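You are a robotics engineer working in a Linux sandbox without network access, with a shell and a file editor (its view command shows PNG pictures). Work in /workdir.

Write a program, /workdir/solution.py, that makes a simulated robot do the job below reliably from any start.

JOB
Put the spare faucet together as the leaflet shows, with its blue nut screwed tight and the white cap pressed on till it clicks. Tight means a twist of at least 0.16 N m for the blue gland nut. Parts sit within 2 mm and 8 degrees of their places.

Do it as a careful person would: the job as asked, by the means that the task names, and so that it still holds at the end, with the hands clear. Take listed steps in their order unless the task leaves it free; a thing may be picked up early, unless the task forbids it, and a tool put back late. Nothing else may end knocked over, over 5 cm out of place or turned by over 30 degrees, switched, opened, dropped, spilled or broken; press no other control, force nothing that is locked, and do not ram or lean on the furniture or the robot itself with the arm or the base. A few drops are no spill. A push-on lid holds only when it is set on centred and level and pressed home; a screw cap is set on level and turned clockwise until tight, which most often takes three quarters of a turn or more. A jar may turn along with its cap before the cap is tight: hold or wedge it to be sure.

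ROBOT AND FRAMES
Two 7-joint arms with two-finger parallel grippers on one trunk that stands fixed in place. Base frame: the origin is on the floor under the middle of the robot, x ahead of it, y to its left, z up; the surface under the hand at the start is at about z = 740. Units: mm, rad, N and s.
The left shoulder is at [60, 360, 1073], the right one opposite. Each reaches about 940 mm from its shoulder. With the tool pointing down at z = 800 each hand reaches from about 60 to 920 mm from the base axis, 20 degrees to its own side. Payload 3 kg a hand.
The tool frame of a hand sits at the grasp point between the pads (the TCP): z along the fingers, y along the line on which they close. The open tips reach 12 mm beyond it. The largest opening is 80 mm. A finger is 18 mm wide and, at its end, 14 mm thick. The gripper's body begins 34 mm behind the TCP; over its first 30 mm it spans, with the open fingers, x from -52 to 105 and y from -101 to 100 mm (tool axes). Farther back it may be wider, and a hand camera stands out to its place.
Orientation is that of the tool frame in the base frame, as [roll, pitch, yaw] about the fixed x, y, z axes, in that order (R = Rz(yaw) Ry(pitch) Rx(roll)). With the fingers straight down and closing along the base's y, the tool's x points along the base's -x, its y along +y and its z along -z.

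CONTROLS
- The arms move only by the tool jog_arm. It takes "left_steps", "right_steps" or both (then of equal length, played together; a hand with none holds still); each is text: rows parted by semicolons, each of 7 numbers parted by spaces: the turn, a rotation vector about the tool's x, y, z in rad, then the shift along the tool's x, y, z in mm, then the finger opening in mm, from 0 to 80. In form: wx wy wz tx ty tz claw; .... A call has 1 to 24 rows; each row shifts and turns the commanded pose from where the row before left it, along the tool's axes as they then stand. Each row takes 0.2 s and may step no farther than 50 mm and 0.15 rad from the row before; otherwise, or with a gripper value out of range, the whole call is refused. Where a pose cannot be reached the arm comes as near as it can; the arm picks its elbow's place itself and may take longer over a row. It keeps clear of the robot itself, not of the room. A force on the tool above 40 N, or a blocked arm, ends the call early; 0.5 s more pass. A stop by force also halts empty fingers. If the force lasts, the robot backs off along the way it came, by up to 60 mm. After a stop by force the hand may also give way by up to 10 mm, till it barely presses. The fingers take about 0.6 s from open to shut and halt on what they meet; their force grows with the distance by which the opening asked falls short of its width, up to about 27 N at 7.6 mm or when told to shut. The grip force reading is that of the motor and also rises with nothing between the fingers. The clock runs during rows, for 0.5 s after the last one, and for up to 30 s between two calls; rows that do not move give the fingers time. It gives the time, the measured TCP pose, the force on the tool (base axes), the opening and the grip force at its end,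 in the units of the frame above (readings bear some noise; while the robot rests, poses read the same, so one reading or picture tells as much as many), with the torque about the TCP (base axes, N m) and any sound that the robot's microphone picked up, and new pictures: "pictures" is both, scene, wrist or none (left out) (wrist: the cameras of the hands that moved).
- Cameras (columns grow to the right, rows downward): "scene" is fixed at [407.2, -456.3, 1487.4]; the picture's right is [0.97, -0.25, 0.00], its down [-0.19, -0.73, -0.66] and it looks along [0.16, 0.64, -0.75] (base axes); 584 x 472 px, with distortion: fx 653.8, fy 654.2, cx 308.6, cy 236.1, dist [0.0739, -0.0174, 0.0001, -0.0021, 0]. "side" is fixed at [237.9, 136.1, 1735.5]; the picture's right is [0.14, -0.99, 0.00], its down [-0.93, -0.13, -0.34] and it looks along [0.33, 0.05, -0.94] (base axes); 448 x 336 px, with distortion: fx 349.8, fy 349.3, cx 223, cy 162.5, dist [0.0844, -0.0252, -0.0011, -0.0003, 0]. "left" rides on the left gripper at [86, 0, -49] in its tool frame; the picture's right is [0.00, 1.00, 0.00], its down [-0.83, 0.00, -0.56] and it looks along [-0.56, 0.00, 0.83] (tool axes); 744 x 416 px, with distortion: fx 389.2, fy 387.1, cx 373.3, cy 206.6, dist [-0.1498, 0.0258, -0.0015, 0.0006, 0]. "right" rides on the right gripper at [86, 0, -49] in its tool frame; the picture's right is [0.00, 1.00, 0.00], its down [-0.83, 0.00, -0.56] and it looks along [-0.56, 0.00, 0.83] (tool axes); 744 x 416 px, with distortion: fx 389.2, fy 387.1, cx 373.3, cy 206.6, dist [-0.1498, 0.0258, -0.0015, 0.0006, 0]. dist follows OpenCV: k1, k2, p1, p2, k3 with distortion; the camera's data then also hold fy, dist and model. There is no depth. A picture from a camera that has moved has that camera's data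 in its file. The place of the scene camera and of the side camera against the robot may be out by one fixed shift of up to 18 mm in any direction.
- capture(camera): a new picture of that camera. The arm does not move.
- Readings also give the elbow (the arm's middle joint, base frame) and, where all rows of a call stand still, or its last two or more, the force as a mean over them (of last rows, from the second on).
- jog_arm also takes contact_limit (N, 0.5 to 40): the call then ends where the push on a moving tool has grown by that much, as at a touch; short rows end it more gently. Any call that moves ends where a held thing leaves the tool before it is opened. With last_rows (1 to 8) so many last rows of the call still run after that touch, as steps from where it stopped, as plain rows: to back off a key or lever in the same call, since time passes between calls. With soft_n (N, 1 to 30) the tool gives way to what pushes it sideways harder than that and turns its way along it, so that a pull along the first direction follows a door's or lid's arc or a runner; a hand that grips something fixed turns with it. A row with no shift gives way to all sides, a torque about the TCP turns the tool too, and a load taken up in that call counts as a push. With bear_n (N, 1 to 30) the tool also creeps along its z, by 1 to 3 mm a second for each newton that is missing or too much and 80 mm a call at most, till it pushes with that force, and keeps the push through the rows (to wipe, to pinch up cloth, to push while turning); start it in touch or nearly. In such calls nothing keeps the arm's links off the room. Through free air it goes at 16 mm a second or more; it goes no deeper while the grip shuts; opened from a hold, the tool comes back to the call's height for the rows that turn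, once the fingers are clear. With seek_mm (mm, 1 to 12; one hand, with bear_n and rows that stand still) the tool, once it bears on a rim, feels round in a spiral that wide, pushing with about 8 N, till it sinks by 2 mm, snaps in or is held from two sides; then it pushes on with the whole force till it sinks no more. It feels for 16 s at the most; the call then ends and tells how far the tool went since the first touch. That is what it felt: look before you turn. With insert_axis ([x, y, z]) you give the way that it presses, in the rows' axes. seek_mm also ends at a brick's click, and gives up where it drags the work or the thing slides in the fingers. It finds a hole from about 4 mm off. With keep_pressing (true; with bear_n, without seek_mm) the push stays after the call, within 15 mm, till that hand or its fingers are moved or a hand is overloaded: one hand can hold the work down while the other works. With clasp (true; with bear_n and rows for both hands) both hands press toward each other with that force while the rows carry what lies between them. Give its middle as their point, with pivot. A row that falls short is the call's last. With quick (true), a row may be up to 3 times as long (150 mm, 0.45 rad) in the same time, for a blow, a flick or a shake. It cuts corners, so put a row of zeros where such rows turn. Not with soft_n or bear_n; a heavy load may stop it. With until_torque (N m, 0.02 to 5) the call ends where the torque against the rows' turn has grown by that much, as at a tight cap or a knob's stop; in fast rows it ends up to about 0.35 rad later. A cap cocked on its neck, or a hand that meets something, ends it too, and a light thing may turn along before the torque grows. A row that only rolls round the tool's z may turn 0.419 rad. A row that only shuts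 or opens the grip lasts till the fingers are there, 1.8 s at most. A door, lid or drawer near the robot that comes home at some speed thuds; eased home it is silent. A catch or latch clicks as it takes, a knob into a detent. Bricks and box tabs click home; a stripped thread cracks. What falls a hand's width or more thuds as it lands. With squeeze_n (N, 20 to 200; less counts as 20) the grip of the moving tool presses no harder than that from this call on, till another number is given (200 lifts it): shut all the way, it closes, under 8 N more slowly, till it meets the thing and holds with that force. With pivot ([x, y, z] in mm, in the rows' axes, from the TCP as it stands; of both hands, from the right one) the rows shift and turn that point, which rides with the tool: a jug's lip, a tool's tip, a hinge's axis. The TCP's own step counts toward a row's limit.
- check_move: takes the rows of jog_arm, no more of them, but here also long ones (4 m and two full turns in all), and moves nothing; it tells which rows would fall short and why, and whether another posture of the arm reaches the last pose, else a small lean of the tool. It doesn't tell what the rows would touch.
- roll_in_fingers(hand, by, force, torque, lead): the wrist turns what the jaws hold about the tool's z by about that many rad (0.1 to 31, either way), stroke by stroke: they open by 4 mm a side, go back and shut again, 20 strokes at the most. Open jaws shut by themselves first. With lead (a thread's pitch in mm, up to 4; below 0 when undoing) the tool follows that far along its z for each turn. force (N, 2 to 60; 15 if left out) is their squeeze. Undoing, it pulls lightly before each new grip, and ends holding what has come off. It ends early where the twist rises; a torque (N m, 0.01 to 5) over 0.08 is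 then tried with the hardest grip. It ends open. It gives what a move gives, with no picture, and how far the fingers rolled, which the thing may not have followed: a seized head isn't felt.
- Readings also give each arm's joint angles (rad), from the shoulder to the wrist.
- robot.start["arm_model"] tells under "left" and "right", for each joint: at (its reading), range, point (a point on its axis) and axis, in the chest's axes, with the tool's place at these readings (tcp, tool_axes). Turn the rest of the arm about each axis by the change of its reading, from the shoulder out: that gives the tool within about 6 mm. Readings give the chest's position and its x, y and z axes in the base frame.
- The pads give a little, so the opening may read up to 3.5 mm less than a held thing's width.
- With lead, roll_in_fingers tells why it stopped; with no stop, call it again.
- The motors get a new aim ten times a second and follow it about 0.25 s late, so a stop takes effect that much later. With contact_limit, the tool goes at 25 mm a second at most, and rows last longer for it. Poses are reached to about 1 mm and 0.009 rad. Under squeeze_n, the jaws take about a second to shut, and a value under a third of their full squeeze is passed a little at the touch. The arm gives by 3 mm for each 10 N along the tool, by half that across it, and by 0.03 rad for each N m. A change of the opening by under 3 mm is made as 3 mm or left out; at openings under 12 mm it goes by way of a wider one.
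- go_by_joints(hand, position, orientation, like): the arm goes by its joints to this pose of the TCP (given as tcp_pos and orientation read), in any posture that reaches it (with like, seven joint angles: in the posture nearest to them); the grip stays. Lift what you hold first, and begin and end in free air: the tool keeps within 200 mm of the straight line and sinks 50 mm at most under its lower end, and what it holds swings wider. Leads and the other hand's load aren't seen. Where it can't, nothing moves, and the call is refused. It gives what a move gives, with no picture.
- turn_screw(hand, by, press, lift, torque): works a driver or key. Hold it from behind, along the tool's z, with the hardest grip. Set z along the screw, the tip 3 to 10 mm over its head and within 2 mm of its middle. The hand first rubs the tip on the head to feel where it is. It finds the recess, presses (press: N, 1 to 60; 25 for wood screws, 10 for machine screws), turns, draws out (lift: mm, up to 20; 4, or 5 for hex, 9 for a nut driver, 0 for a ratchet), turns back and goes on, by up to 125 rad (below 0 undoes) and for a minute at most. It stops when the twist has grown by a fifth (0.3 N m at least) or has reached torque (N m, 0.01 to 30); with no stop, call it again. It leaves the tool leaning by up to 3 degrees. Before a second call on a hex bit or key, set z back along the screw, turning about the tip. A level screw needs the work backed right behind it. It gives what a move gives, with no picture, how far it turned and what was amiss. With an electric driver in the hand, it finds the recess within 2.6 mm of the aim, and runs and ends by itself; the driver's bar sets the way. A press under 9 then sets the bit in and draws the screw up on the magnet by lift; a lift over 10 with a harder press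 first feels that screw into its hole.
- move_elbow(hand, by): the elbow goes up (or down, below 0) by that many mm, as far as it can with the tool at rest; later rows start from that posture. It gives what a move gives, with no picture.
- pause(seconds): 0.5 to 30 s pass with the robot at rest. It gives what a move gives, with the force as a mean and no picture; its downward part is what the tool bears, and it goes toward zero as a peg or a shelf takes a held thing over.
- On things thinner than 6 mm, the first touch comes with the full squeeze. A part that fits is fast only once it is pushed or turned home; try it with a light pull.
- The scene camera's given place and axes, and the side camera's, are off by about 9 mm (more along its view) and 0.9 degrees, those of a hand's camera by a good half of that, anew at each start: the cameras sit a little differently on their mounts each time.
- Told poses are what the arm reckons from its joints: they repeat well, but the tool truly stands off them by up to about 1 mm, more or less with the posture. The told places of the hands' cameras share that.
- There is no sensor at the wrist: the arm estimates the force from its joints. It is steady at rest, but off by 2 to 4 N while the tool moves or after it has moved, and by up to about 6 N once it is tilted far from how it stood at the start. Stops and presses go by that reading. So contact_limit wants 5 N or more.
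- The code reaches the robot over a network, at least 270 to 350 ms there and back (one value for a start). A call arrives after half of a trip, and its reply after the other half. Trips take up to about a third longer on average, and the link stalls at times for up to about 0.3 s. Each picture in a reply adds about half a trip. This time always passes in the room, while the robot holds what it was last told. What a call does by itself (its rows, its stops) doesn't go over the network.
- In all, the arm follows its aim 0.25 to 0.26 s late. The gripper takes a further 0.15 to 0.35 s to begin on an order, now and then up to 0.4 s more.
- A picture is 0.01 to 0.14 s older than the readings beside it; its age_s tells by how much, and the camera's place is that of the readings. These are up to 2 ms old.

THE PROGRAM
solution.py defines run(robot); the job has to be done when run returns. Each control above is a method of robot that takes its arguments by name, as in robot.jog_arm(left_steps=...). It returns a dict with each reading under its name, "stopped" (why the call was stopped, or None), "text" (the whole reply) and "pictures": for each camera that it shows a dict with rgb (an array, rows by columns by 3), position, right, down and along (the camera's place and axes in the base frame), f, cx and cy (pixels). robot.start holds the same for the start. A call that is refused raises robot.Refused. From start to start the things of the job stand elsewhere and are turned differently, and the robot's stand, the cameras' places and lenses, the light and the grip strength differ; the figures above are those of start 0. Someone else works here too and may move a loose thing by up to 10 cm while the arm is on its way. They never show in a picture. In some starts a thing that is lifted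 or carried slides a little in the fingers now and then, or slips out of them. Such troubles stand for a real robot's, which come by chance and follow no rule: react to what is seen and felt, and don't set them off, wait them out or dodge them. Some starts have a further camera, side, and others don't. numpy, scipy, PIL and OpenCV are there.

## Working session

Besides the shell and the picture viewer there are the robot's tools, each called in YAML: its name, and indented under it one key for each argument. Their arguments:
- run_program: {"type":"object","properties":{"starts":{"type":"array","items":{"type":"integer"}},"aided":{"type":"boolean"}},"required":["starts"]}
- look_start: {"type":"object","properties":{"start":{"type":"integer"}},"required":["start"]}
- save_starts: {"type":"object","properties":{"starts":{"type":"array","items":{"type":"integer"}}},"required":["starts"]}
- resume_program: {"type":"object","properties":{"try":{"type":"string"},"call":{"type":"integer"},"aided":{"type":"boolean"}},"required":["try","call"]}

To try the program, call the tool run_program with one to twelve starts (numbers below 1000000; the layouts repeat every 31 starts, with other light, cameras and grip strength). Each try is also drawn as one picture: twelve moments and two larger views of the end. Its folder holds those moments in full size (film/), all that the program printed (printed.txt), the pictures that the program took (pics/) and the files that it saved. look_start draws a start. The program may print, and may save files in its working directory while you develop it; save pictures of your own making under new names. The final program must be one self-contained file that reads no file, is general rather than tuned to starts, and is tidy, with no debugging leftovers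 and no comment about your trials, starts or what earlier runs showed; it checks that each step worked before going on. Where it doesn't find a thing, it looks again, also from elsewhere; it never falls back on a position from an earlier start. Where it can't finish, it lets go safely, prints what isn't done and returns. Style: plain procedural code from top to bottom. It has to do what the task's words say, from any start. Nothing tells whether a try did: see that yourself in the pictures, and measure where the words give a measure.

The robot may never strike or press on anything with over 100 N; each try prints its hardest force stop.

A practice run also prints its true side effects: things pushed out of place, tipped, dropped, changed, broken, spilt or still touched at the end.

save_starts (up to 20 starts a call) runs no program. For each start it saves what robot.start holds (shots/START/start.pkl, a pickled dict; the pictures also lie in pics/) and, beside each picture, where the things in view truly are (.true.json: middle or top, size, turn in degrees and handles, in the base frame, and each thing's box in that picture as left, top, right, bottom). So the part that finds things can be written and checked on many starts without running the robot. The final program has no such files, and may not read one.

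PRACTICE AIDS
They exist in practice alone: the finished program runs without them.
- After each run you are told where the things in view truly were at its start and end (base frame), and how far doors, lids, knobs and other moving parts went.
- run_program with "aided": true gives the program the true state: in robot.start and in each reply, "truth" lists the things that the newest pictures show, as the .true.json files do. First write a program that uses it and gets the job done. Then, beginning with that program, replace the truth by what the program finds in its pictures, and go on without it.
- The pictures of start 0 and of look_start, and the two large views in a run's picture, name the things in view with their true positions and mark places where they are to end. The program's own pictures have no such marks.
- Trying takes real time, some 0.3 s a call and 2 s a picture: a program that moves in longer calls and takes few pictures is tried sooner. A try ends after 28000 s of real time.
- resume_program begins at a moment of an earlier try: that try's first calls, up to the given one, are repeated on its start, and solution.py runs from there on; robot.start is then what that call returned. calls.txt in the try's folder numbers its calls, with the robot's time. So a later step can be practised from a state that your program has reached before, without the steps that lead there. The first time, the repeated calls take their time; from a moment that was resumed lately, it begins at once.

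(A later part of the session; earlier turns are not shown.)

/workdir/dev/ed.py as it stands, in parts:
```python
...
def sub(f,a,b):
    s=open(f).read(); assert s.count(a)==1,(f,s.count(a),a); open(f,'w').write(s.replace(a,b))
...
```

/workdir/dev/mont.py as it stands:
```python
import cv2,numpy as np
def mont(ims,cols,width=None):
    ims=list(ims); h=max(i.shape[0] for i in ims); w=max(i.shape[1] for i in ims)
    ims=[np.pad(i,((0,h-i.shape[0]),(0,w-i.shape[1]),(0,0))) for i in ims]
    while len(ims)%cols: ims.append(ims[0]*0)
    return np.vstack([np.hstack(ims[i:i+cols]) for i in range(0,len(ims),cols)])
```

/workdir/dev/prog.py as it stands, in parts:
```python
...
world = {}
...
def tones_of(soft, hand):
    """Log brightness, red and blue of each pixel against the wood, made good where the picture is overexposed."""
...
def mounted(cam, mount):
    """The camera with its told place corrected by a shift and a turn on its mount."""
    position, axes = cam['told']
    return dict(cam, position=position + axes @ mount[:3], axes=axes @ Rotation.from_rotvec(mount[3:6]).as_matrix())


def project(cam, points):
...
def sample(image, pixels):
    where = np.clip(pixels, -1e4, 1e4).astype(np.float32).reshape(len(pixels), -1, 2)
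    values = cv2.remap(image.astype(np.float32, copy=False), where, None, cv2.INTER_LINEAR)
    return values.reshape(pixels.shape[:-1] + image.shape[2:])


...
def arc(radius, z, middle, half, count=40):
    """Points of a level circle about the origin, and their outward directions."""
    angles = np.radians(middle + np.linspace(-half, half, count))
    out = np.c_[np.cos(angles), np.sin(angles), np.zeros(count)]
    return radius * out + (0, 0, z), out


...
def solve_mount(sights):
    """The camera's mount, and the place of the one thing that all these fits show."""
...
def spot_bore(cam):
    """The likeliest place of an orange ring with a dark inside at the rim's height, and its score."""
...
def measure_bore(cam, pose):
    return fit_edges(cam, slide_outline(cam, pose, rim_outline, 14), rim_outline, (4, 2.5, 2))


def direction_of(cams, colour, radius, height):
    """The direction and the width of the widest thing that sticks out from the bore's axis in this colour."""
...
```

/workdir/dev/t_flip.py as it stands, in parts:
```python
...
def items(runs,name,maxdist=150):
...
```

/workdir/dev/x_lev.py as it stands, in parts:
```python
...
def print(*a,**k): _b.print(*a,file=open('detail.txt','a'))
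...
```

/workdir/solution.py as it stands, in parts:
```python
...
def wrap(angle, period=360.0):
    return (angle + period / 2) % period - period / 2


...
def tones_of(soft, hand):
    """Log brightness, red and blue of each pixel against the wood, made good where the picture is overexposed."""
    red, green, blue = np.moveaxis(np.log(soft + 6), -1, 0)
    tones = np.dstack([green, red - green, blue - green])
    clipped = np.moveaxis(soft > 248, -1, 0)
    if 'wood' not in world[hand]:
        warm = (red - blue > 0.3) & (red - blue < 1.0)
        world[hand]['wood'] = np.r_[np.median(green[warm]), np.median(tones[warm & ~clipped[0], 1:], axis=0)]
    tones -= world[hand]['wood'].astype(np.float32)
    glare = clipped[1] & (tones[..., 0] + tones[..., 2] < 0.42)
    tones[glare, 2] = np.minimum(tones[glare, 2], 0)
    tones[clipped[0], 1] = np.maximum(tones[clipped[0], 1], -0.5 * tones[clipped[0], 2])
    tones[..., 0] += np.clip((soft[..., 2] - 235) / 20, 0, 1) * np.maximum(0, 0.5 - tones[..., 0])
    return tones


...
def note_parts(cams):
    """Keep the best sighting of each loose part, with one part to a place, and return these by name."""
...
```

View /workdir/dev/m.png

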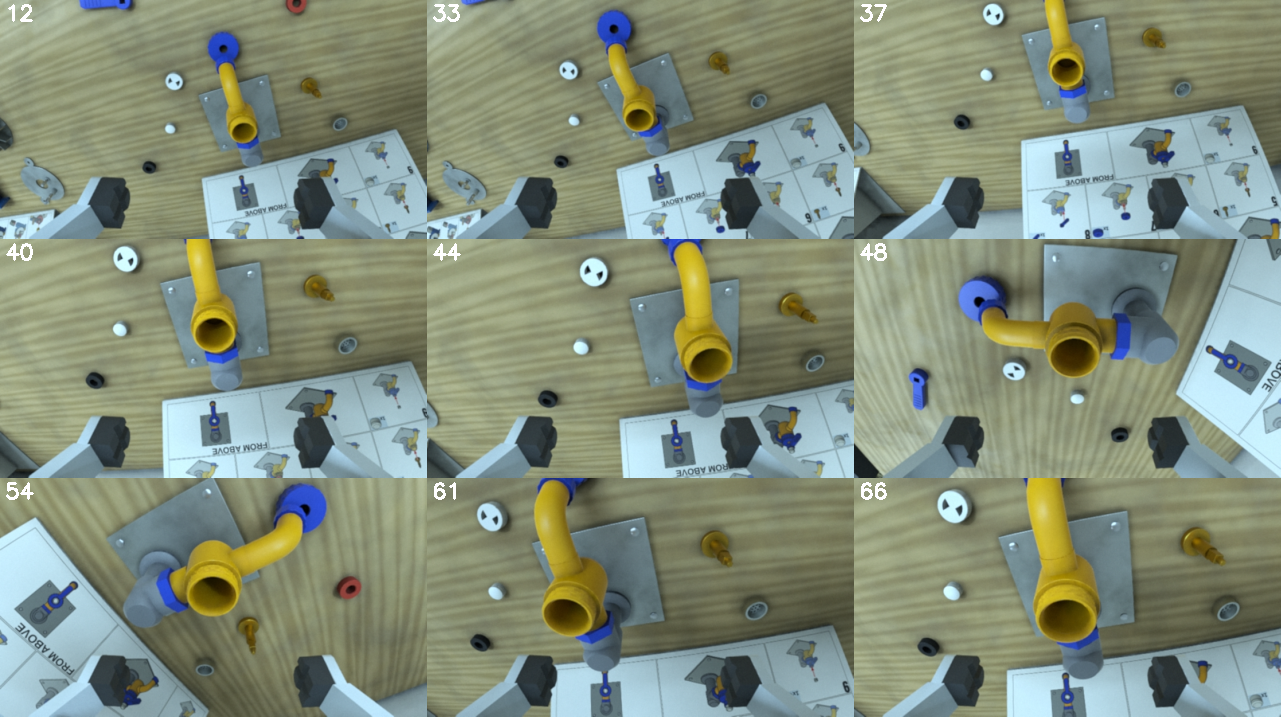

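```bash
cd /workdir && ls dev/*.py | tr '\n' ' '; cat runs/070_start7011/pics/040_left.json | head -c 700; cat > /tmp/q.py <<'E'
import sys,glob,json,cv2,numpy as np
sys.path.insert(0,'/workdir'); import solution as S
def load(run,n,hand='left'):
    f=f'runs/{run}/pics/{n:03d}_{hand}'; d=json.load(open(f+'.json')); rgb=cv2.imread(f+'.png')[...,::-1]
    u,_,vt=np.linalg.svd(np.column_stack([d['right'],d['down'],d['along']]))
    soft=cv2.GaussianBlur(rgb.astype(np.float32),(0,0),0.7)
    cam=dict(told=(np.array(d['position'],float),u@vt),soft=soft,tones=S.tones_of(soft,hand),matrix=np.array([[d['f'],0,d['cx']],[0,d['fy'],d['cy']],[0,0,1]]),dist=np.array(d['dist'],float))
    return S.mounted(cam,S.world[hand]['mount'])
if __name__=='__main__':
    S.world['left']=dict(mount=np.zeros(6)); run='070_start7011'
    c=load(run,12); print('wood',S.world['left']['wood'])
    cams=[load(run,n) for n in (37,40,44,48,54,61,66)]
    pose=np.r_[S.spot_bore(load(run,33))[1],0]; sights=[]
    for c in cams:
        s=S.measure_bore(S.mounted(c,S.world['left']['mount']),pose); sights.append(s); m,pose,e=S.solve_mount(sights); S.world['left']['mount']=m; print(s['quality'],pose,e)
    S.world['bore']=pose[:3]
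    cams=[S.mounted(c,m) for c in cams]
    pts=S.arc(45,-30,180,10,5)[0]+pose[:3]
    for c in cams: print(np.round(S.sample(c['tones'],S.project(c,pts)),2).tolist(), np.round(S.sample(c['soft'],S.project(c,pts))[2]))
E
python /tmp/q.py
```

```text
dev/core1.py dev/core2.py dev/ed.py dev/final_v1.py dev/final_v2.py dev/final_v3.py dev/final_v4.py dev/final_v5.py dev/fit1.py dev/geo.py dev/lg.py dev/lib0.py dev/mont.py dev/pl.py dev/pm.py dev/prog.py dev/setup.py dev/show.py dev/summ.py dev/t_audit.py dev/t_bore.py dev/t_bore2.py dev/t_bore3.py dev/t_chg.py dev/t_cut.py dev/t_detect.py dev/t_disc.py dev/t_elbow.py dev/t_end.py dev/t_flip.py dev/t_flip2.py dev/t_gal.py dev/t_hem.py dev/t_lev.py dev/t_lie.py dev/t_map.py dev/t_masks.py dev/t_mc.py dev/t_meas.py dev/t_ping.py dev/t_plan.py dev/t_spot.py dev/t_sq.py dev/t_win.py dev/trace.py dev/wrap.py dev/x_drop.py dev/x_lev.py dev/x_over.py dev/x_res.py dev/x_under.py {"position": [630.9, 86.3, 1005.3], "right": [0.2064, 0.9785, 0.0025], "down": [0.8101, -0.1723, 0.5604], "along": [0.5487, -0.1136, -0.8283], "f": 389.2, "cx": 373.3, "cy": 206.6, "fy": 387.1, "dist": [-0.1498, 0.0258, -0.0015, 0.0006, 0], "model": "radial", "age_s": 0.085}wood [ 4.621448    0.07242084 -0.35786462]
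0.625 [715.51759252  68.33087117 845.           0.        ] 0.24744275596680365
0.7875 [713.86536138  69.53444667 845.           0.        ] 0.4260656482168928
0.9875 [713.96499766  69.76959286 845.           0.        ] 0.39100084296545295
0.8875 [719.09385133  69.42951325 845.           0.        ] 0.40887338976934906
0.975 [719.18066251  69.4766482  845.           0.        ] 0.39907804315779494
0.925 [719.07152681  69.4909696  845.           0.        ] 0.4146735625512982
0.8375 [719.07299823  69.51422131 845.           0.        ] 0.4208414173221793
[[0.4000000059604645, 0.05000000074505806, -0.9599999785423279], [0.550000011920929, 0.03999999910593033, -0.9700000286102295], [0.6399999856948853, 0.029999999329447746, -0.800000011920929], [0.6899999976158142, 0.009999999776482582, -0.7599999904632568], [0.6399999856948853, 0.029999999329447746, -0.9900000095367432]] [207. 186.  54.]
[[0.41999998688697815, 0.05000000074505806, -0.9700000286102295], [0.5899999737739563, 0.03999999910593033, -0.9599999785423279], [0.6600000262260437, 0.029999999329447746, -0.8100000023841858], [0.699999988079071, 0.019999999552965164, -0.7699999809265137], [0.6600000262260437, 0.03999999910593033, -1.100000023841858]] [212. 191.  55.]
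[[0.49000000953674316, 0.03999999910593033, -0.9800000190734863], [0.6000000238418579, 0.029999999329447746, -0.9700000286102295], [0.6600000262260437, 0.029999999329447746, -0.949999988079071], [0.6700000166893005, 0.019999999552965164, -0.8500000238418579], [0.6100000143051147, 0.03999999910593033, -1.2100000381469727]] [211. 190.  47.]
[[0.23000000417232513, 0.07999999821186066, -1.0099999904632568], [0.4300000071525574, 0.03999999910593033, -0.8199999928474426], [0.550000011920929, 0.019999999552965164, -0.5], [0.6899999976158142, -0.029999999329447746, -0.15000000596046448], [0.6600000262260437, -0.0, -0.4300000071525574]] [187. 170.  69.]
[[0.5299999713897705, 0.03999999910593033, -0.9200000166893005], [0.6100000143051147, 0.019999999552965164, -0.8799999952316284], [0.6600000262260437, 0.009999999776482582, -0.5400000214576721], [0.6600000262260437, 0.009999999776482582, -0.5600000023841858], [0.5600000023841858, 0.05000000074505806, -1.100000023841858]] [207. 191.  75.]
[[0.18000000715255737, 0.07999999821186066, -0.9399999976158142], [0.3799999952316284, 0.03999999910593033, -0.9300000071525574], [0.47999998927116394, 0.029999999329447746, -0.8799999952316284], [0.550000011920929, 0.019999999552965164, -0.7900000214576721], [0.5799999833106995, 0.029999999329447746, -0.9100000262260437]] [176. 158.  41.]
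[[0.36000001430511475, 0.05999999865889549, -0.949999988079071], [0.5299999713897705, 0.03999999910593033, -0.9599999785423279], [0.6100000143051147, 0.029999999329447746, -0.8799999952316284], [0.6499999761581421, 0.029999999329447746, -0.8100000023841858], [0.6499999761581421, 0.029999999329447746, -1.059999942779541]] [201. 181.  48.]
```

```bash
cd /workdir && cp /tmp/q.py dev/ld.py && cat dev/t_masks.py | head -40; cat dev/t_audit.py | head -30; ls runs | wc -l; ls shots | wc -l; grep -n "'brass'" dev/src/*.py | cut -c1-170
```

```text
import sys,glob; sys.path.insert(0,'dev')
from geo import *
from mont import mont
def shades(rgb):
    im=np.log(cv2.GaussianBlur(rgb.astype(np.float32),(0,0),0.8)+6)
    t=np.dstack([im[...,1],im[...,0]-im[...,1],im[...,2]-im[...,1]])
    s=t[::4,::4].reshape(-1,3); s=s[(s[:,1]-s[:,2]>0.3)&(s[:,1]-s[:,2]<1.0)]
    return t-np.median(s,0)
def fam(t):
    r,b=t[...,1],t[...,2]
    blue=(b-r>1.0); red=(r>0.35)&(b>-0.3); brass=(b<-0.33)&(r>0.03); grey=(b-r>0.25)&~blue
    return grey,brass,red,blue
if __name__=='__main__':
    ims=[]
    for run in sys.argv[1:]:
        for k in (0,1):
            d=pickle.load(open(f'runs/{run}/ov{k}.pkl','rb'))
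            for h in ('left','right'):
                rgb=d['pictures'][h]['rgb']; t=shades(rgb); o=(rgb[:,:,::-1]*0.9).astype(np.uint8)
                m=np.zeros_like(o)
                for mk,col in zip(fam(t),[(200,200,200),(0,200,255),(0,0,255),(255,80,0)]): m[mk]=col
                ims.append(np.vstack([o[::-1,::-1],m[::-1,::-1]]))
    cv2.imwrite('dev/m.png',mont(ims,4,500))
import glob,pickle,re,collections,numpy as np
src=open('dev/t_bore.py').read().split("KEY=")[0].replace("exec(open('dev/prog.py').read())","exec(open('dev/prog.py').read().replace(\"part['colour']])) > 0.6\",\"part['colour']]))\"))"); exec(src)
KEY={'strainer':'strainer','seat ring':'seat ring','disc':'valve disc','spindle':'spindle','packing ring':'packing','nut':'gland','lever':'faucet lever','cap':'lever cap'}
S=collections.defaultdict(list); names=list(PARTS)
for f in sorted(glob.glob('runs/0[3-6]*/p*_look_at_faucet.pkl')):
    if f[5:8] in('051','052','068'): continue
    try: cam,d=load(f)
    except Exception: continue
    if not d['truth'] or not world['todo']: continue
    name=world['todo'][0]; h=cam['position'][2]-RIM; tag=f[5:8]+':'+f.split('start')[1].split('/')[0]
    t=[t for t in d['truth'] if KEY[name] in t['name']]
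    on=bool(t) and np.hypot(*(np.array(t[0]['centre'][:2])-world['bore'][:2]))<(35 if name=='lever' else 5) and t[0]['centre'][2]>790
    if h<108:
        wall=np.vstack([arc(15.5,-depth,heading(cam,world['bore']),55)[0] for depth in(2,5,8)])
        S['mouth '+name].append((np.mean(colour_masks(sample(cam['tones'],project(cam,wall+world['bore'])))['brass']),tag))
    elif h>150 and name in('lever','cap'):
        dr,w=direction_of([cam],'blue',52,21); S['lever width '+str(on or name=='cap')].append((w,tag))
    elif name in('spindle','packing ring','nut','cap'):
        S[f'{name} {on}'].append((shows_top(cam,name),tag))
    if on and h>108 and name in('disc','spindle','packing ring','lever') and (h<150 or name=='lever'):
        nxt=names[names.index(name)+1]; S[f'{nxt} absent'].append((shows_top(cam,nxt),tag))
for k,v in sorted(S.items()):
    v.sort(); print(k,len(v),'low',[f'{a:.2f} {b}' for a,b in v[:3]],'high',[f'{a:.2f} {b}' for a,b in v[-2:]])
sc=[]
for f in glob.glob('runs/0[4-6]*/log.txt'):
    L=[l for l in open(f) if 'screw_nut' in l]; tot=0; y0=None
    for l in L:
        y=float(re.search(r' y(-?[\d.]+)',l).group(1))
        if 'until_torque' in l: tot+=y0-y
        y0=y
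228
95
dev/src/a_head.py:47:    'spindle': dict(colour='brass', tone=(-0.6, 0.26, -1.1), tips=21, width=11, seat=-17,
dev/src/c_see.py:68:            'red': (red > 0.35) & (blue > -0.3), 'brass': (blue < -0.33) & (red > 0.03)}
dev/src/c_see.py:201:    orange = colour_masks(tones)['brass'].astype(np.float32)
dev/src/c_see.py:421:            for match in matches if colour != 'brass' and np.any(around & faucet[box]) else []:
dev/src/e_steps.py:104:    if np.mean(colour_masks(sample(cam['tones'], project(cam, wall + world['bore'])))['brass']) > 0.8:
dev/src/e_steps.py:268:    world['spout'], width = direction_of(close, 'brass', 45, -30)
```

```bash
cd /workdir && cat > dev/t_tone.py <<'E'
"""replay the first looks of each run: wood estimate, spout / rim tones"""
import sys,glob,json,pickle,numpy as np
sys.path.insert(0,'/workdir/dev'); from ld import *
from multiprocessing import Pool
def one(run):
    fs=sorted(int(f.split('/')[-1].split('_')[0]) for f in glob.glob(f'runs/{run}/pics/*_left.json'))[1:13]
    if len(fs)<12: return None
    S.world.clear(); S.world['left']=dict(mount=np.zeros(6))
    cams=[load(run,n) for n in fs]
    if not (cams[0]['position'][2]>1050 and cams[11]['position'][2]<960): return None
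    pose=np.r_[S.spot_bore(cams[4])[1],0]; sights=[]; sc=[S.spot_bore(c)[0] for c in cams[:5]]
    for c in cams[5:]:
        s=S.measure_bore(S.mounted(c,S.world['left']['mount']),pose)
        if s['quality']>0.35: sights.append(s); m,pose,e=S.solve_mount(sights); S.world['left']['mount']=m
    if len(sights)<5: return None
    S.world['bore']=pose[:3]; cams=[S.mounted(c,m) for c in cams]
    pts=S.arc(45,-30,180,8,9)[0]+pose[:3]
    sp=np.vstack([S.sample(c['tones'],S.project(c,pts)) for c in cams[5:]])
    rim=np.vstack([S.sample(c['tones'],S.project(c,S.arc(16.3,0,0,180)[0]+pose[:3])) for c in cams[5:]])
    return dict(run=run,fs=fs,mount=m,bore=pose[:3],wood=S.world['left']['wood'],sp=sp,rim=rim,score=sc,dirw=S.direction_of(cams[5:],'brass',45,-30))
if __name__=='__main__':
    seen={}
    for r in sorted(glob.glob('runs/0[3-9]*_start*')): 
        if len(glob.glob(r+'/pics/*_left.json'))>14: seen.setdefault(r.split('start')[1],r[5:])
    with Pool(8) as p: R=[r for r in p.map(one,list(seen.values())) if r]
    pickle.dump(R,open('dev/tone.pkl','wb')); print(len(R),len(seen))
    R.sort(key=lambda r:np.median(r['sp'][:,1]))
    for r in R[:14]+R[-4:]:
        print(r['run'],np.round(r['wood'],2),'spout',np.round(np.percentile(r['sp'][:,1],[10,50]),2),np.round(np.percentile(r['sp'][:,2],[50,90]),2),'rim',np.round(np.percentile(r['rim'][:,1],[10,50]),2),np.round(np.percentile(r['rim'][:,2],[50,90]),2),np.round(r['dirw'],0),np.round(max(r['score'][:4]),2),np.round(r['score'][4],2))
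E
nproc; time python dev/t_tone.py 2>&1 | tail -30
```

```text
2
136 136
070_start7011 [ 4.62  0.07 -0.36] spout [0.01 0.03] [-0.88 -0.52] rim [0.01 0.03] [-0.77 -0.27] [172.   7.] 0.35 0.32
063_start5022 [ 4.86  0.16 -0.39] spout [0.11 0.13] [-0.98 -0.62] rim [0.1  0.13] [-0.9  -0.38] [-180.   20.] 0.68 0.66
070_start7009 [ 4.77  0.21 -0.44] spout [0.11 0.13] [-1.02 -0.66] rim [0.1  0.13] [-0.93 -0.45] [-180.   20.] 0.77 0.63
060_start5008 [ 4.79  0.21 -0.37] spout [0.11 0.13] [-0.98 -0.58] rim [0.1  0.13] [-0.82 -0.38] [-180.   20.] 0.58 0.41
060_start5005 [ 4.89  0.21 -0.44] spout [0.1  0.13] [-0.95 -0.58] rim [0.09 0.13] [-0.85 -0.37] [-180.   20.] 0.62 0.49
070_start7012 [ 4.72  0.22 -0.41] spout [0.12 0.13] [-1.12 -0.73] rim [0.09 0.12] [-0.88 -0.49] [-180.   20.] 0.54 0.41
055_start4008 [ 4.81  0.22 -0.36] spout [0.12 0.13] [-0.98 -0.66] rim [0.09 0.13] [-0.87 -0.48] [-180.   20.] 0.77 0.74
059_start341 [ 4.77  0.19 -0.41] spout [0.11 0.13] [-1.07 -0.63] rim [0.09 0.13] [-0.9  -0.46] [-180.   20.] 0.65 0.5
069_start6041 [ 4.82  0.2  -0.38] spout [0.12 0.13] [-0.98 -0.63] rim [0.09 0.13] [-0.86 -0.46] [-180.   20.] 0.64 0.57
061_start5019 [ 4.77  0.23 -0.41] spout [0.11 0.13] [-1.04 -0.65] rim [0.1  0.13] [-0.83 -0.46] [-180.   20.] 0.71 0.59
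063_start5033 [ 4.8   0.2  -0.38] spout [0.12 0.13] [-1.03 -0.67] rim [0.1  0.13] [-0.87 -0.38] [-180.   20.] 0.66 0.57
064_start6030 [ 4.76  0.19 -0.37] spout [0.11 0.13] [-1.02 -0.65] rim [0.1  0.13] [-0.9  -0.43] [-180.   20.] 0.62 0.4
049_start320 [ 4.77  0.19 -0.41] spout [0.11 0.13] [-0.98 -0.61] rim [0.1  0.13] [-0.91 -0.34] [-180.   20.] 0.65 0.59
061_start5013 [ 4.73  0.22 -0.4 ] spout [0.11 0.13] [-1.11 -0.65] rim [0.1  0.12] [-0.91 -0.47] [-180.   20.] 0.73 0.59
045_start293 [ 4.96  0.19 -0.36] spout [0.13 0.34] [-0.95 -0.64] rim [0.09 0.13] [-0.85 -0.3 ] [180.  20.] 0.32 0.23
039_start250 [ 4.98  0.18 -0.37] spout [0.15 0.4 ] [-0.99 -0.62] rim [0.11 0.14] [-0.9  -0.38] [-180.   20.] 0.6 0.45
061_start5016 [ 5.14  0.15 -0.39] spout [0.15 0.44] [-1.03 -0.58] rim [0.1  0.14] [-0.85 -0.38] [-180.   20.] 0.57 0.42
033_start157 [ 5.49  0.16 -0.38] spout [0.25 0.45] [-0.89 -0.5 ] rim [0.04 0.38] [-0.85 -0.42] [-180.   20.] 0.59 0.53
real	2m11.686s
user	3m48.458s
sys	0m28.640s
```

```bash
cd /workdir && cat > /tmp/q.py <<'E'
import cv2,numpy as np,glob,pickle
for f in ['runs/070_start7011/pics/012_left.png','runs/070_start7011/pics/040_left.png','runs/070_start7011/pics/000_right.png','runs/070_start7011/pics/000_scene.png',sorted(glob.glob('runs/070_start7009/pics/*left.png'))[1],sorted(glob.glob('runs/063_start5022/pics/*left.png'))[1]]:
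    im=np.log(cv2.GaussianBlur(cv2.imread(f)[...,::-1].astype(np.float32),(0,0),.7)+6); r,g,b=np.moveaxis(im,-1,0)
    box=(slice(20,200),slice(600,740)) if 'left' in f else (slice(20,200),slice(100,500))
    print(f, 'r-g',np.round(np.percentile((r-g)[box],[5,25,50,75,95]),2),'b-g',np.round(np.percentile((b-g)[box],[5,25,50,75,95]),2), np.round(np.median(g[box]),2))
R=pickle.load(open('dev/tone.pkl','rb')); W=np.array([r['wood'] for r in R])
print(np.round(np.percentile(W,[0,2,10,50,90,98,100],axis=0),2))
E
python /tmp/q.py; python - <<'E'
import cv2,numpy as np,glob
a=[cv2.resize(cv2.imread(f),(420,260)) for f in ['/workdir/runs/070_start7011/pics/000_scene.png','/workdir/runs/070_start7011/pics/000_right.png','/workdir/runs/070_start7011/pics/000_left.png','/workdir/runs/070_start7011/film/00_0s.png','/workdir/runs/070_start7009/pics/000_scene.png','/workdir/runs/070_start7009/pics/000_left.png']]
cv2.imwrite('/workdir/dev/m.png',np.vstack([np.hstack(a[:3]),np.hstack(a[3:])]))
E
```

```text
runs/070_start7011/pics/012_left.png r-g [-0.04 -0.03 -0.02 -0.01 -0.  ] b-g [-0.29 -0.28 -0.26 -0.25 -0.23] 4.87
runs/070_start7011/pics/040_left.png r-g [-0.05 -0.03 -0.02 -0.01 -0.  ] b-g [-0.29 -0.27 -0.26 -0.25 -0.22] 4.95
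runs/070_start7011/pics/000_right.png r-g [0.14 0.15 0.16 0.17 0.18] b-g [-0.38 -0.36 -0.34 -0.32 -0.3 ] 4.95
runs/070_start7011/pics/000_scene.png r-g [0.03 0.05 0.07 0.19 0.21] b-g [-0.39 -0.35 -0.08 -0.05 -0.02] 4.92
runs/070_start7009/pics/017_left.png r-g [0.21 0.22 0.23 0.24 0.25] b-g [-0.51 -0.49 -0.47 -0.45 -0.43] 4.65
runs/063_start5022/pics/019_left.png r-g [0.15 0.16 0.17 0.18 0.19] b-g [-0.45 -0.42 -0.4  -0.39 -0.35] 4.68
[[ 3.88  0.07 -0.45]
 [ 4.58  0.1  -0.44]
 [ 4.64  0.15 -0.42]
 [ 4.77  0.18 -0.38]
 [ 4.94  0.22 -0.33]
 [ 5.02  0.24 -0.29]
 [ 5.49  0.3  -0.27]]
```

View /workdir/dev/m.png

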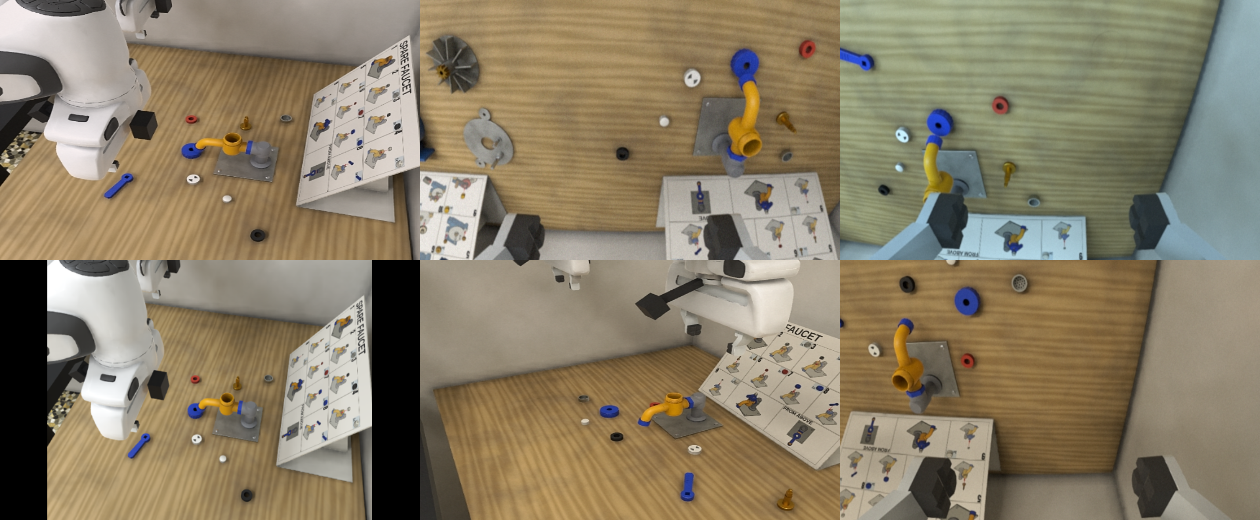

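save_starts:
  starts: [8000,8001,8002,8003,8004,8005,8006,8007,8008,8009,8010,8011,8012,8013,8014,8015,8016,8017,8018,8019]

```text
shots/8000: start.pkl, pics/000_scene.true.json, pics/000_right.true.json, pics/000_left.true.json, pics/000_side.true.json
shots/8001: start.pkl, pics/000_scene.true.json, pics/000_right.true.json, pics/000_left.true.json, pics/000_side.true.json
shots/8002: start.pkl, pics/000_scene.true.json, pics/000_right.true.json, pics/000_left.true.json, pics/000_side.true.json
shots/8003: start.pkl, pics/000_scene.true.json, pics/000_right.true.json, pics/000_left.true.json, pics/000_side.true.json
shots/8004: start.pkl, pics/000_scene.true.json, pics/000_right.true.json, pics/000_left.true.json, pics/000_side.true.json
shots/8005: start.pkl, pics/000_scene.true.json, pics/000_right.true.json, pics/000_left.true.json, pics/000_side.true.json
shots/8006: start.pkl, pics/000_scene.true.json, pics/000_right.true.json, pics/000_left.true.json, pics/000_side.true.json
shots/8007: start.pkl, pics/000_scene.true.json, pics/000_right.true.json, pics/000_left.true.json, pics/000_side.true.json
shots/8008: start.pkl, pics/000_scene.true.json, pics/000_right.true.json, pics/000_left.true.json, pics/000_side.true.json
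shots/8009: start.pkl, pics/000_scene.true.json, pics/000_right.true.json, pics/000_left.true.json, pics/000_side.true.json
shots/8010: start.pkl, pics/000_scene.true.json, pics/000_right.true.json, pics/000_left.true.json, pics/000_side.true.json
shots/8011: start.pkl, pics/000_scene.true.json, pics/000_right.true.json, pics/000_left.true.json, pics/000_side.true.json
shots/8012: start.pkl, pics/000_scene.true.json, pics/000_right.true.json, pics/000_left.true.json, pics/000_side.true.json
shots/8013: start.pkl, pics/000_scene.true.json, pics/000_right.true.json, pics/000_left.true.json, pics/000_side.true.json
shots/8014: start.pkl, pics/000_scene.true.json, pics/000_right.true.json, pics/000_left.true.json, pics/000_side.true.json
shots/8015: start.pkl, pics/000_scene.true.json, pics/000_right.true.json, pics/000_left.true.json, pics/000_side.true.json
shots/8016: start.pkl, pics/000_scene.true.json, pics/000_right.true.json, pics/000_left.true.json, pics/000_side.true.json
shots/8017: start.pkl, pics/000_scene.true.json, pics/000_right.true.json, pics/000_left.true.json, pics/000_side.true.json
shots/8018: start.pkl, pics/000_scene.true.json, pics/000_right.true.json, pics/000_left.true.json, pics/000_side.true.json
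shots/8019: start.pkl, pics/000_scene.true.json, pics/000_right.true.json, pics/000_left.true.json, pics/000_side.true.json
```

```bash
cd /workdir; ls shots/8000 shots/8000/pics; du -sh shots/8000; df -h /workdir | tail -1
```

```text
shots/8000:
pics
start.pkl

shots/8000/pics:
000_left.json
000_left.png
000_left.true.json
000_right.json
000_right.png
000_right.true.json
000_scene.json
000_scene.png
000_scene.true.json
000_side.json
000_side.png
000_side.true.json
4.4M	shots/8000
/dev/vda        252G   15G   67G  18% /
```

```bash
cd /workdir && cat > dev/t_cams.py <<'E'
"""camera quirks per start, from the start pictures"""
import glob,cv2,numpy as np,pickle,os,sys
def stats(f):
    rgb=cv2.imread(f)[...,::-1].astype(np.float32); soft=cv2.GaussianBlur(rgb,(0,0),.7); r,g,b=np.moveaxis(np.log(soft+6),-1,0)
    w=r-b; m=np.abs(w-np.percentile(w,80))<0.15
    gr=rgb[...,1]; hf=gr-cv2.medianBlur(gr,3); noise=np.sqrt(np.mean(np.minimum(hf[m]**2,400)))
    s1=cv2.GaussianBlur(gr,(0,0),.6); s2=cv2.GaussianBlur(gr,(0,0),2.0)
    g1=np.hypot(*np.gradient(s1)); g2=np.hypot(*np.gradient(s2)); e=g2>np.percentile(g2,99.3)
    return [np.median(g[m]),np.median((r-g)[m]),np.median((b-g)[m]),noise,np.percentile(g1[e],80)/np.percentile(g2[e],80),np.mean(soft.max(-1)>248),m.mean()]
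D=pickle.load(open('dev/cams.pkl','rb')) if os.path.exists('dev/cams.pkl') else {}
for d in sorted(glob.glob('runs/*_start*'))+glob.glob('shots/*'):
    s=int(d.split('start')[-1].split('/')[-1])
    for h in('left','right'):
        f=f'{d}/pics/000_{h}.png'
        if (s,h) not in D and os.path.exists(f) and ('shots' in d or os.path.exists(d+'/pics/000_scene.png')): D[s,h]=stats(f)
pickle.dump(D,open('dev/cams.pkl','wb'))
K=list(D); V=np.array([D[k] for k in K]); print(len(K))
for i,n in enumerate(['bright','r-g','b-g','noise','sharp','clip','share']):
    o=np.argsort(V[:,i]); f=lambda js:' '.join(f'{K[j][0]}{K[j][1][0]}:{V[j,i]:.2f}' for j in js)
    print(n,np.round(np.percentile(V[:,i],[5,50,95]),2),'| low',f(o[:7]),'| high',f(o[::-1][:7]))
E
python dev/t_cams.py
```

```text
550
bright [4.58 4.75 4.98] | low 29l:3.84 127l:4.42 6042r:4.46 8002r:4.47 1l:4.47 1019l:4.48 1026l:4.48 | high 157l:5.39 22r:5.12 319r:5.11 302r:5.09 1006r:5.07 107r:5.05 1008r:5.05
r-g [0.13 0.19 0.24] | low 7011l:-0.04 5010l:0.08 5029l:0.09 6044r:0.10 6028l:0.10 5l:0.10 5010r:0.10 | high 16l:0.31 29l:0.31 1045r:0.31 119r:0.29 5013r:0.27 129l:0.27 5019r:0.26
b-g [-0.44 -0.38 -0.32] | low 1045r:-0.50 30r:-0.48 8016r:-0.48 1003l:-0.48 1023r:-0.47 3r:-0.47 119r:-0.47 | high 7011l:-0.24 1022l:-0.25 5010l:-0.27 6028l:-0.27 1022r:-0.29 343l:-0.29 5029l:-0.30
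noise [0.75 1.24 1.91] | low 1003l:0.61 23r:0.62 1023l:0.66 5015l:0.66 8001r:0.67 8013r:0.67 10l:0.68 | high 1042r:2.15 11l:2.12 1046r:2.10 15l:2.07 4002r:2.07 32l:2.03 4003l:2.03
sharp [1.72 2.02 2.32] | low 1021l:1.62 6r:1.65 343l:1.66 5029l:1.67 335r:1.67 33l:1.67 6036l:1.67 | high 5009l:2.45 273l:2.44 210r:2.44 5015r:2.44 25l:2.42 301r:2.40 21r:2.40
clip [0.   0.   0.01] | low 1040l:0.00 8006r:0.00 8006l:0.00 23r:0.00 23l:0.00 1050r:0.00 1050l:0.00 | high 157l:0.58 1042r:0.07 302r:0.05 1051l:0.05 4005r:0.05 319r:0.04 160r:0.04
share [0.46 0.6  0.78] | low 12l:0.40 192l:0.40 5019r:0.40 6040l:0.42 305l:0.42 11l:0.42 5017l:0.42 | high 1053r:0.83 320r:0.83 1048r:0.82 1047r:0.82 9r:0.82 103r:0.81 7013r:0.81
```

```bash
cd /workdir && sed -e "s/for h in('left','right')/for h in('scene','side')/; s/cams.pkl/cams2.pkl/g; s/K\[j\]\[1\]\[0\]/K[j][1][1]/" dev/t_cams.py > dev/t_cams2.py && python dev/t_cams2.py
```

```text
550
bright [4.58 4.78 4.96] | low 331i:4.23 5032i:4.39 112c:4.43 336i:4.44 8016c:4.49 7012c:4.49 4009i:4.51 | high 4c:5.17 1002i:5.10 319c:5.07 1006c:5.05 1002c:5.04 1044c:5.04 160c:5.04
r-g [0.13 0.18 0.24] | low 5004c:-0.06 6035i:0.01 1043i:0.05 1017c:0.08 1011i:0.10 249i:0.10 1008i:0.10 | high 5032i:0.35 21i:0.30 1058i:0.28 12c:0.28 1052c:0.28 8011i:0.26 13c:0.26
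b-g [-0.44 -0.38 -0.31] | low 5032i:-0.54 21i:-0.47 5032c:-0.47 1033c:-0.46 7009i:-0.46 105c:-0.46 5007c:-0.46 | high 5004c:-0.19 30c:-0.27 1022i:-0.27 15i:-0.27 1010i:-0.27 249i:-0.28 6028i:-0.28
noise [1.13 1.78 2.78] | low 18c:0.83 1054c:0.85 7008c:0.86 6037c:0.86 294c:0.88 5032c:0.89 1007c:0.89 | high 1005i:3.99 5016i:3.71 302i:3.63 14i:3.43 128i:3.39 126i:3.29 161i:3.22
sharp [2.01 2.27 2.53] | low 1041c:1.89 8003c:1.89 8001c:1.90 5020c:1.90 105c:1.91 6040c:1.91 18c:1.93 | high 1003c:2.65 8005i:2.64 305c:2.64 1i:2.63 160i:2.59 188i:2.59 5004c:2.59
clip [0.   0.   0.04] | low 14c:0.00 14i:0.00 1014c:0.00 119c:0.00 20i:0.00 20c:0.00 124i:0.00 | high 1044c:0.10 1027i:0.09 6035i:0.08 319c:0.08 4005c:0.07 28i:0.07 300i:0.07
share [0.35 0.45 0.64] | low 5017c:0.21 161i:0.24 1036c:0.30 6039c:0.31 6036i:0.31 301c:0.32 1058i:0.33 | high 7i:0.75 1047i:0.74 1002i:0.71 1018i:0.71 103i:0.69 1030i:0.68 4006i:0.67
```

```bash
cd /workdir && python - <<'E'
import cv2,numpy as np,glob
def g(s,h):
    f=(glob.glob(f'shots/{s}/pics/000_{h}.png')+glob.glob(f'runs/*_start{s}/pics/000_{h}.png'))[0]
    im=cv2.resize(cv2.imread(f),(320,220),interpolation=cv2.INTER_AREA); cv2.putText(im,f'{s} {h}',(5,20),0,0.6,(255,255,255),2); return im
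a=[g(*x) for x in [(29,'left'),(157,'left'),(7011,'left'),(5004,'scene'),(6035,'side'),(5032,'side'),(331,'side'),(4,'scene')]]
cv2.imwrite('dev/m.png',np.vstack([np.hstack(a[:4]),np.hstack(a[4:])]))
E
cat dev/build.sh; cat dev/wrap.py | head -60
```

```text
#!/bin/bash
cd /workdir; cat dev/src/[a-z]_*.py > dev/prog.py
if [ "$1" = final ]; then cp dev/prog.py solution.py; else cat dev/prog.py dev/wrap.py $2 > solution.py; fi
python -c "import ast;ast.parse(open('solution.py').read())"; wc -l solution.py


# ======== development logging (not part of the program)
import pickle as _pickle, sys as _sys, time as _time
_KEY={'strainer':'strainer','seat ring':'seat ring','disc':'valve disc','spindle':'spindle','packing ring':'packing','nut':'gland','lever':'faucet lever','cap':'lever cap'}
_log={'n':0,'truth':{}}
class _Spy:
    def __init__(s,r): s.r=r; s.start=r.start; s.Refused=r.Refused
    def __getattr__(s,k):
        f=getattr(s.r,k)
        def g(**kw):
            r=f(**kw); _log['call']=_log.get('call',0)+1
            if isinstance(r,dict) and 'left_tcp_pos' in r and k!='capture':
                h='right' if 'right_steps' in kw or kw.get('hand')=='right' else 'left'; fr=_sys._getframe(1); st=[]
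                while fr and fr.f_code.co_name!='run': st.append(fr.f_code.co_name); fr=fr.f_back
                A=Rotation.from_euler('xyz',r[h+'_orientation']).as_matrix()
                open('log.txt','a').write(f"{_log['call']} {r['clock']} {'<'.join(st[1:5])} {h[0]} {r[h+'_tcp_pos']} y{np.degrees(np.arctan2(-A[0,1],A[1,1])):.1f} l{np.degrees(np.arcsin(-A[2,0])):.1f} F{r[h+'_contact_force']} Tz{r[h+'_wrist_torque'][2]} o{r[h+'_opening']} e{np.round(r[h+'_elbow']).astype(int)} { {a:b for a,b in kw.items() if 'steps' not in a} or ''} {r.get('heard') or ''} {(r.get('stopped') or '')[:110]}\n")
            if k=='capture':
                fr=_sys._getframe(2); fr=fr.f_back if fr.f_code.co_name=='debug_shot' else fr; h=kw['camera']; tag=fr.f_code.co_name; name=world['todo'][0].replace(' ','') if world.get('todo') else 'end'
                for t in r.get('truth',[]): _log['truth'][t['name']]=t
                p=dict(r['pictures'][h]); p['rgb']=cv2.imencode('.png',p['rgb'])[1]
                W={q:world[q] for q in ('held','bore','lean','spout','parts','todo','fallen') if q in world}
                _log['n']+=1
                _pickle.dump(dict(pic=p,hand=h,arm=dict(world[h]),reply={a:b for a,b in world['reply'].items() if a not in('pictures','arm_model','truth')},truth=r.get('truth'),world=W),open(f"p{_log['n']:03d}_{name}_{tag}.pkl",'wb'))
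                if 'held' in world and r.get('truth'):
                    H=world['held']; t=[t for t in r['truth'] if _KEY[H['name']] in t['name']]
                    if t:
                        t=t[0]; P,A=measured(h); c=np.array(t['centre'],float)
                        if H['name']=='lever': c-=28.5*spin(t['yaw'])[:,0]
                        c[2]-=t['size'][2]/2 if t['tilt']<1 else PARTS[H['name']]['drums'][-1][2]/2
                        e=(c-P)@A-H['offset']
                        if (np.abs(e).max()>1.9 or t['tilt']>2) and not H['tipped']: print('   ~slid',H['name'],tag,_log['n'],np.round(e,1),'tilt',t['tilt'],'yaw',round(wrap(t['yaw']-world[h]['yaw']-H['turned'])))
            elif isinstance(r,dict):
                if k=='move_elbow': _log['el']=_log.get('el',0)+1; False and print('   ~elbow',world['reply'][kw['hand']+'_elbow'],r[kw['hand']+'_elbow'],r['stopped'],round(r['clock']-world['reply']['clock'],1),np.round(np.array(r[kw['hand']+'_tcp_pos'])-world['reply'][kw['hand']+'_tcp_pos'],1))
                if r.get('heard'): print('   ~heard',r['heard'],r['clock'])
                if r.get('stopped') and 'as much as was asked' not in r['stopped'] and 'torque grew' not in r['stopped'] and 'it sank' not in r['stopped'] and k=='jog_arm': print('   ~stop',r['clock'],r['stopped'][:150],r['left_tcp_pos'],r['left_opening'])
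                _log['elbow']=max(_log.get('elbow',(0,0)),(round(r['left_elbow'][1]),r['clock'])); _log['q7']=max(_log.get('q7',0),abs(r['left_joint angles'][6]) if k=='jog_arm' else 0)
            return r
        return g
def debug_shot(hand): shoot(hand)
_run=run; _choose=choose_grip; _prepare=prepare
def choose_grip(name):
    c=_choose(name)
    if not c or 'held' in world: return c
    k=(name,c['hand'],c['lean'],c['direct'],round(c['yaw']/8),round(c['p'][0]/20))
    k=(name,c['hand'],c['lean'],c['direct'],round(c['yaw']/25),round(c['p'][0]/50))
    if k!=_log.get('c') and not c['direct']: print('  plan',name,c['hand'][0],round(c['yaw']),round(c['lean']),'' if c['direct'] else f"relay {c['release']} w{c['width']}",*np.round(world['parts'][name]['pose'][[0,1,3]]).astype(int),world['parts'][name]['tipped'] or '')
    _log['c']=k; return c
def prepare(*a):
    _prepare(*a); print('prepared',np.round(world['bore'][:2],1),round(world['spout'],1),'lean',world['lean'],'missing',[n for n in PARTS if n not in world['parts']])
    _pickle.dump({k:v for k,v in world.items() if k not in('robot','reply')},open('world.pkl','wb'))
def run(robot):
    t=_time.process_time()
    try: _run(_Spy(robot))
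    finally: print('END',_log.get('el'),'elbow',_log.get('elbow'),'q7',_log.get('q7'),'cpu',round(_time.process_time()-t),'pics',_log['n'],'todo',world.get('todo'))
```

View /workdir/dev/m.png

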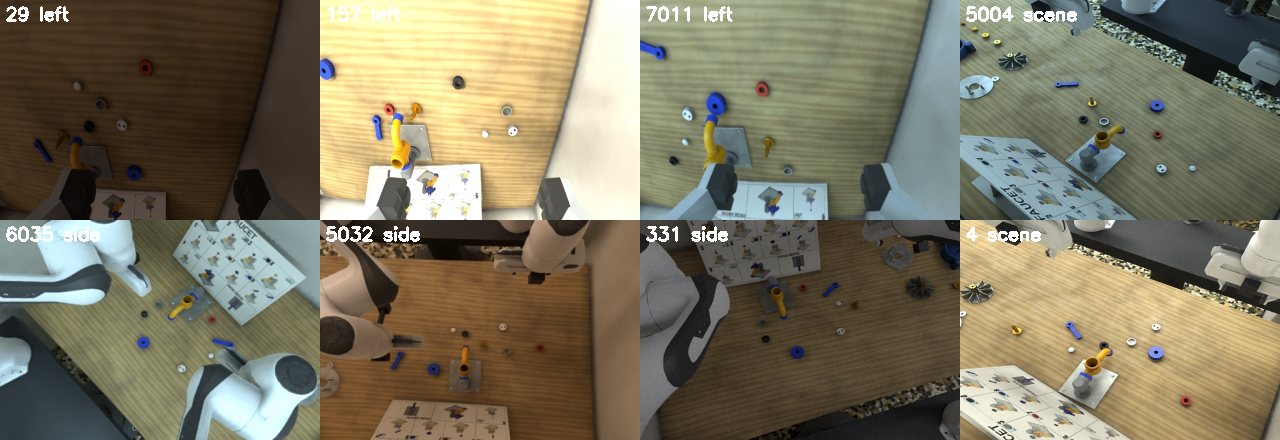

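```bash
cd /workdir && cat dev/ed.py && python - <<'E'
import sys; sys.path.insert(0,'dev')
from ed import *
sub(C,"""        warm = (red - blue > 0.3) & (red - blue < 1.0)
""","""        warm = np.abs(red - blue - np.percentile(red - blue, 80)) < 0.25
""")
E
dev/build.sh final; diff solution.py dev/final_v5.py
cat > dev/t_cast.py <<'E'
"""replay the first looks with another exposure and colour cast"""
import sys,glob,json,pickle,cv2,numpy as np
sys.path.insert(0,'/workdir'); import solution as S
from multiprocessing import Pool
CASES={'plain':None,'cyan':(4.8,-0.07,-0.2),'red':(4.6,0.42,-0.58),'cyan bright':(5.35,-0.05,-0.2),'red bright':(5.3,0.38,-0.55),'cyan dark':(3.85,-0.05,-0.2),'red dark':(3.8,0.4,-0.55),'green':(4.8,0.03,-0.55),'magenta':(4.7,0.35,-0.2),'bright':(5.45,0.19,-0.38)}
def spoil(rgb,wood,case,rng):
    if not case: return rgb
    now=np.exp(wood[0]+np.array([wood[1],0,wood[2]]))-6; want=np.exp(case[0]+np.array([case[1],0,case[2]]))-6
    out=rgb*(want/now); out=out+rng.normal(0,1.3*(want[1]<now[1]*.7),out.shape)
    return np.clip(out+.5,0,255).astype(np.uint8)
def load(run,n,f_):
    f=f'runs/{run}/pics/{n:03d}_left'; d=json.load(open(f+'.json')); rgb=f_(cv2.imread(f+'.png')[...,::-1])
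    u,_,vt=np.linalg.svd(np.column_stack([d['right'],d['down'],d['along']]))
    soft=cv2.GaussianBlur(rgb.astype(np.float32),(0,0),0.7)
    return S.mounted(dict(told=(np.array(d['position'],float),u@vt),soft=soft,tones=S.tones_of(soft,'left'),matrix=np.array([[d['f'],0,d['cx']],[0,d['fy'],d['cy']],[0,0,1]]),dist=np.array(d['dist'],float)),np.zeros(6))
def one(a):
    r,cn=a; run,fs=r['run'],r['fs']; rng=np.random.default_rng(0)
    S.world.clear(); S.world.update(left=dict(mount=np.zeros(6)),parts={},todo=list(S.PARTS),fallen=None)
    cams=[load(run,n,lambda x:spoil(x,r['wood'],CASES[cn],rng)) for n in fs]
    rough=max((S.spot_bore(c) for c in cams[:4]),key=lambda s:s[0])[1]
    if np.linalg.norm(rough-r['bore'])>30: return run,cn,'rough bore',{}
    pose=np.r_[S.spot_bore(cams[4])[1],0]; sights=[]; e=9
    for c in cams[5:]:
        s=S.measure_bore(S.mounted(c,S.world['left']['mount']),pose)
        if s['quality']>0.35: sights.append(s); m,pose,e=S.solve_mount(sights); S.world['left']['mount']=m
    if len(sights)<5 or e>1: return run,cn,f'calib {len(sights)} {e:.2f}',{}
    S.world['bore']=pose[:3]; cams=[S.mounted(c,m) for c in cams]
    S.world['spout'],w=S.direction_of(cams[5:],'brass',45,-30)
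    if not 8<w<50: return run,cn,'spout',{}
    S.note_parts(cams[:4])
    return run,cn,f"d{np.linalg.norm(pose[:3]-r['bore']):.1f} s{S.wrap(S.world['spout']-180):.0f} w{w:.0f}",{k:(v['pose'][:2],v['score']) for k,v in S.world['parts'].items()}
if __name__=='__main__':
    R=pickle.load(open('dev/tone.pkl','rb')); R=[r for r in R if r['run'][:3] in sys.argv[1].split(',') and '7011' not in r['run']][:int(sys.argv[2])]
    cs=['plain']+(sys.argv[3:] or list(CASES)[1:])
    with Pool(2) as p: O=p.map(one,[(r,c) for r in R for c in cs])
    ref={o[0]:o[3] for o in O if o[1]=='plain'}
    for c in cs:
        print(c.ljust(12),' | '.join(o[2]+''.join(f' -{k}' if k not in o[3] else f' !{k}' for k in ref[o[0]] if o[3] and (k not in o[3] or np.linalg.norm(o[3][k][0]-ref[o[0]][k][0])>8)) for o in O if o[1]==c))
E
time python dev/t_cast.py 070 6 2>&1 | tail -20
```

```text
A,B,C,D,E_=['/workdir/dev/src/'+n for n in('a_head.py','b_move.py','c_see.py','d_plan.py','e_steps.py')]
def sub(f,a,b):
    s=open(f).read(); assert s.count(a)==1,(f,s.count(a),a); open(f,'w').write(s.replace(a,b))
def fn(f,name,new):
    """replace a whole top-level function"""
    import re
    s=open(f).read(); m=re.search(r'^def '+name+r'\(.*?(?=^\S|\Z)',s[s.index('def '+name+'('):],re.S|re.M)
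    i=s.index('def '+name+'('); j=re.search(r'\n\n\n(?=\S)|\Z',s[i:]).start()+i
    tail=s[j:]
    if not new: tail=tail.lstrip('\n')
    open(f,'w').write(s[:i]+new.strip('\n')+(tail if tail or not new else '\n\n\n'))
1470 solution.py
284c284
<         warm = np.abs(red - blue - np.percentile(red - blue, 80)) < 0.25
---
>         warm = (red - blue > 0.3) & (red - blue < 1.0)
plain        d0.0 s0 w20 | d0.0 s0 w20 | d0.0 s0 w20 | d0.0 s0 w20 | d0.0 s0 w20 | d0.0 s0 w20
cyan         d0.1 s0 w20 | d0.0 s0 w20 | d0.0 s0 w20 | d0.0 s0 w20 | d0.0 s0 w20 | d0.0 s0 w20
red          d0.0 s0 w20 | d0.0 s0 w20 | d0.0 s0 w20 | d0.0 s0 w20 | d0.0 s0 w20 | d0.0 s0 w20
cyan bright  d0.1 s0 w20 -disc | d0.1 s0 w20 -disc -cap | d0.0 s0 w20 -disc -cap | d0.1 s0 w20 -disc -cap | d0.0 s0 w20 -disc -cap | d0.1 s0 w20 -cap -disc
red bright   d0.2 s0 w20 | d0.5 s0 w20 | d0.1 s0 w20 | d0.4 s-1 w20 !packing ring | d0.7 s0 w20 | d0.7 s0 w20
cyan dark    d0.1 s0 w20 | d0.1 s0 w20 | d0.1 s0 w20 | d0.1 s0 w20 | d0.0 s0 w20 | d0.0 s0 w20
red dark     d0.0 s0 w20 | d0.0 s0 w20 | d0.0 s0 w20 | d0.0 s0 w20 | d0.0 s0 w20 | d0.0 s0 w20
green        d0.0 s0 w20 | d0.0 s0 w20 | d0.0 s0 w20 | d0.0 s0 w20 | d0.0 s0 w20 | d0.0 s0 w20
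magenta      d0.0 s0 w20 | d0.0 s0 w20 | d0.0 s0 w20 | d0.0 s0 w20 | d0.0 s0 w20 | d0.0 s0 w20
bright       d0.8 s0 w20 | d0.6 s0 w20 | d0.2 s0 w20 | d0.4 s-1 w20 | d0.4 s-0 w21 | d0.8 s0 w20
real	1m17.101s
user	2m13.101s
sys	0m12.646s
```

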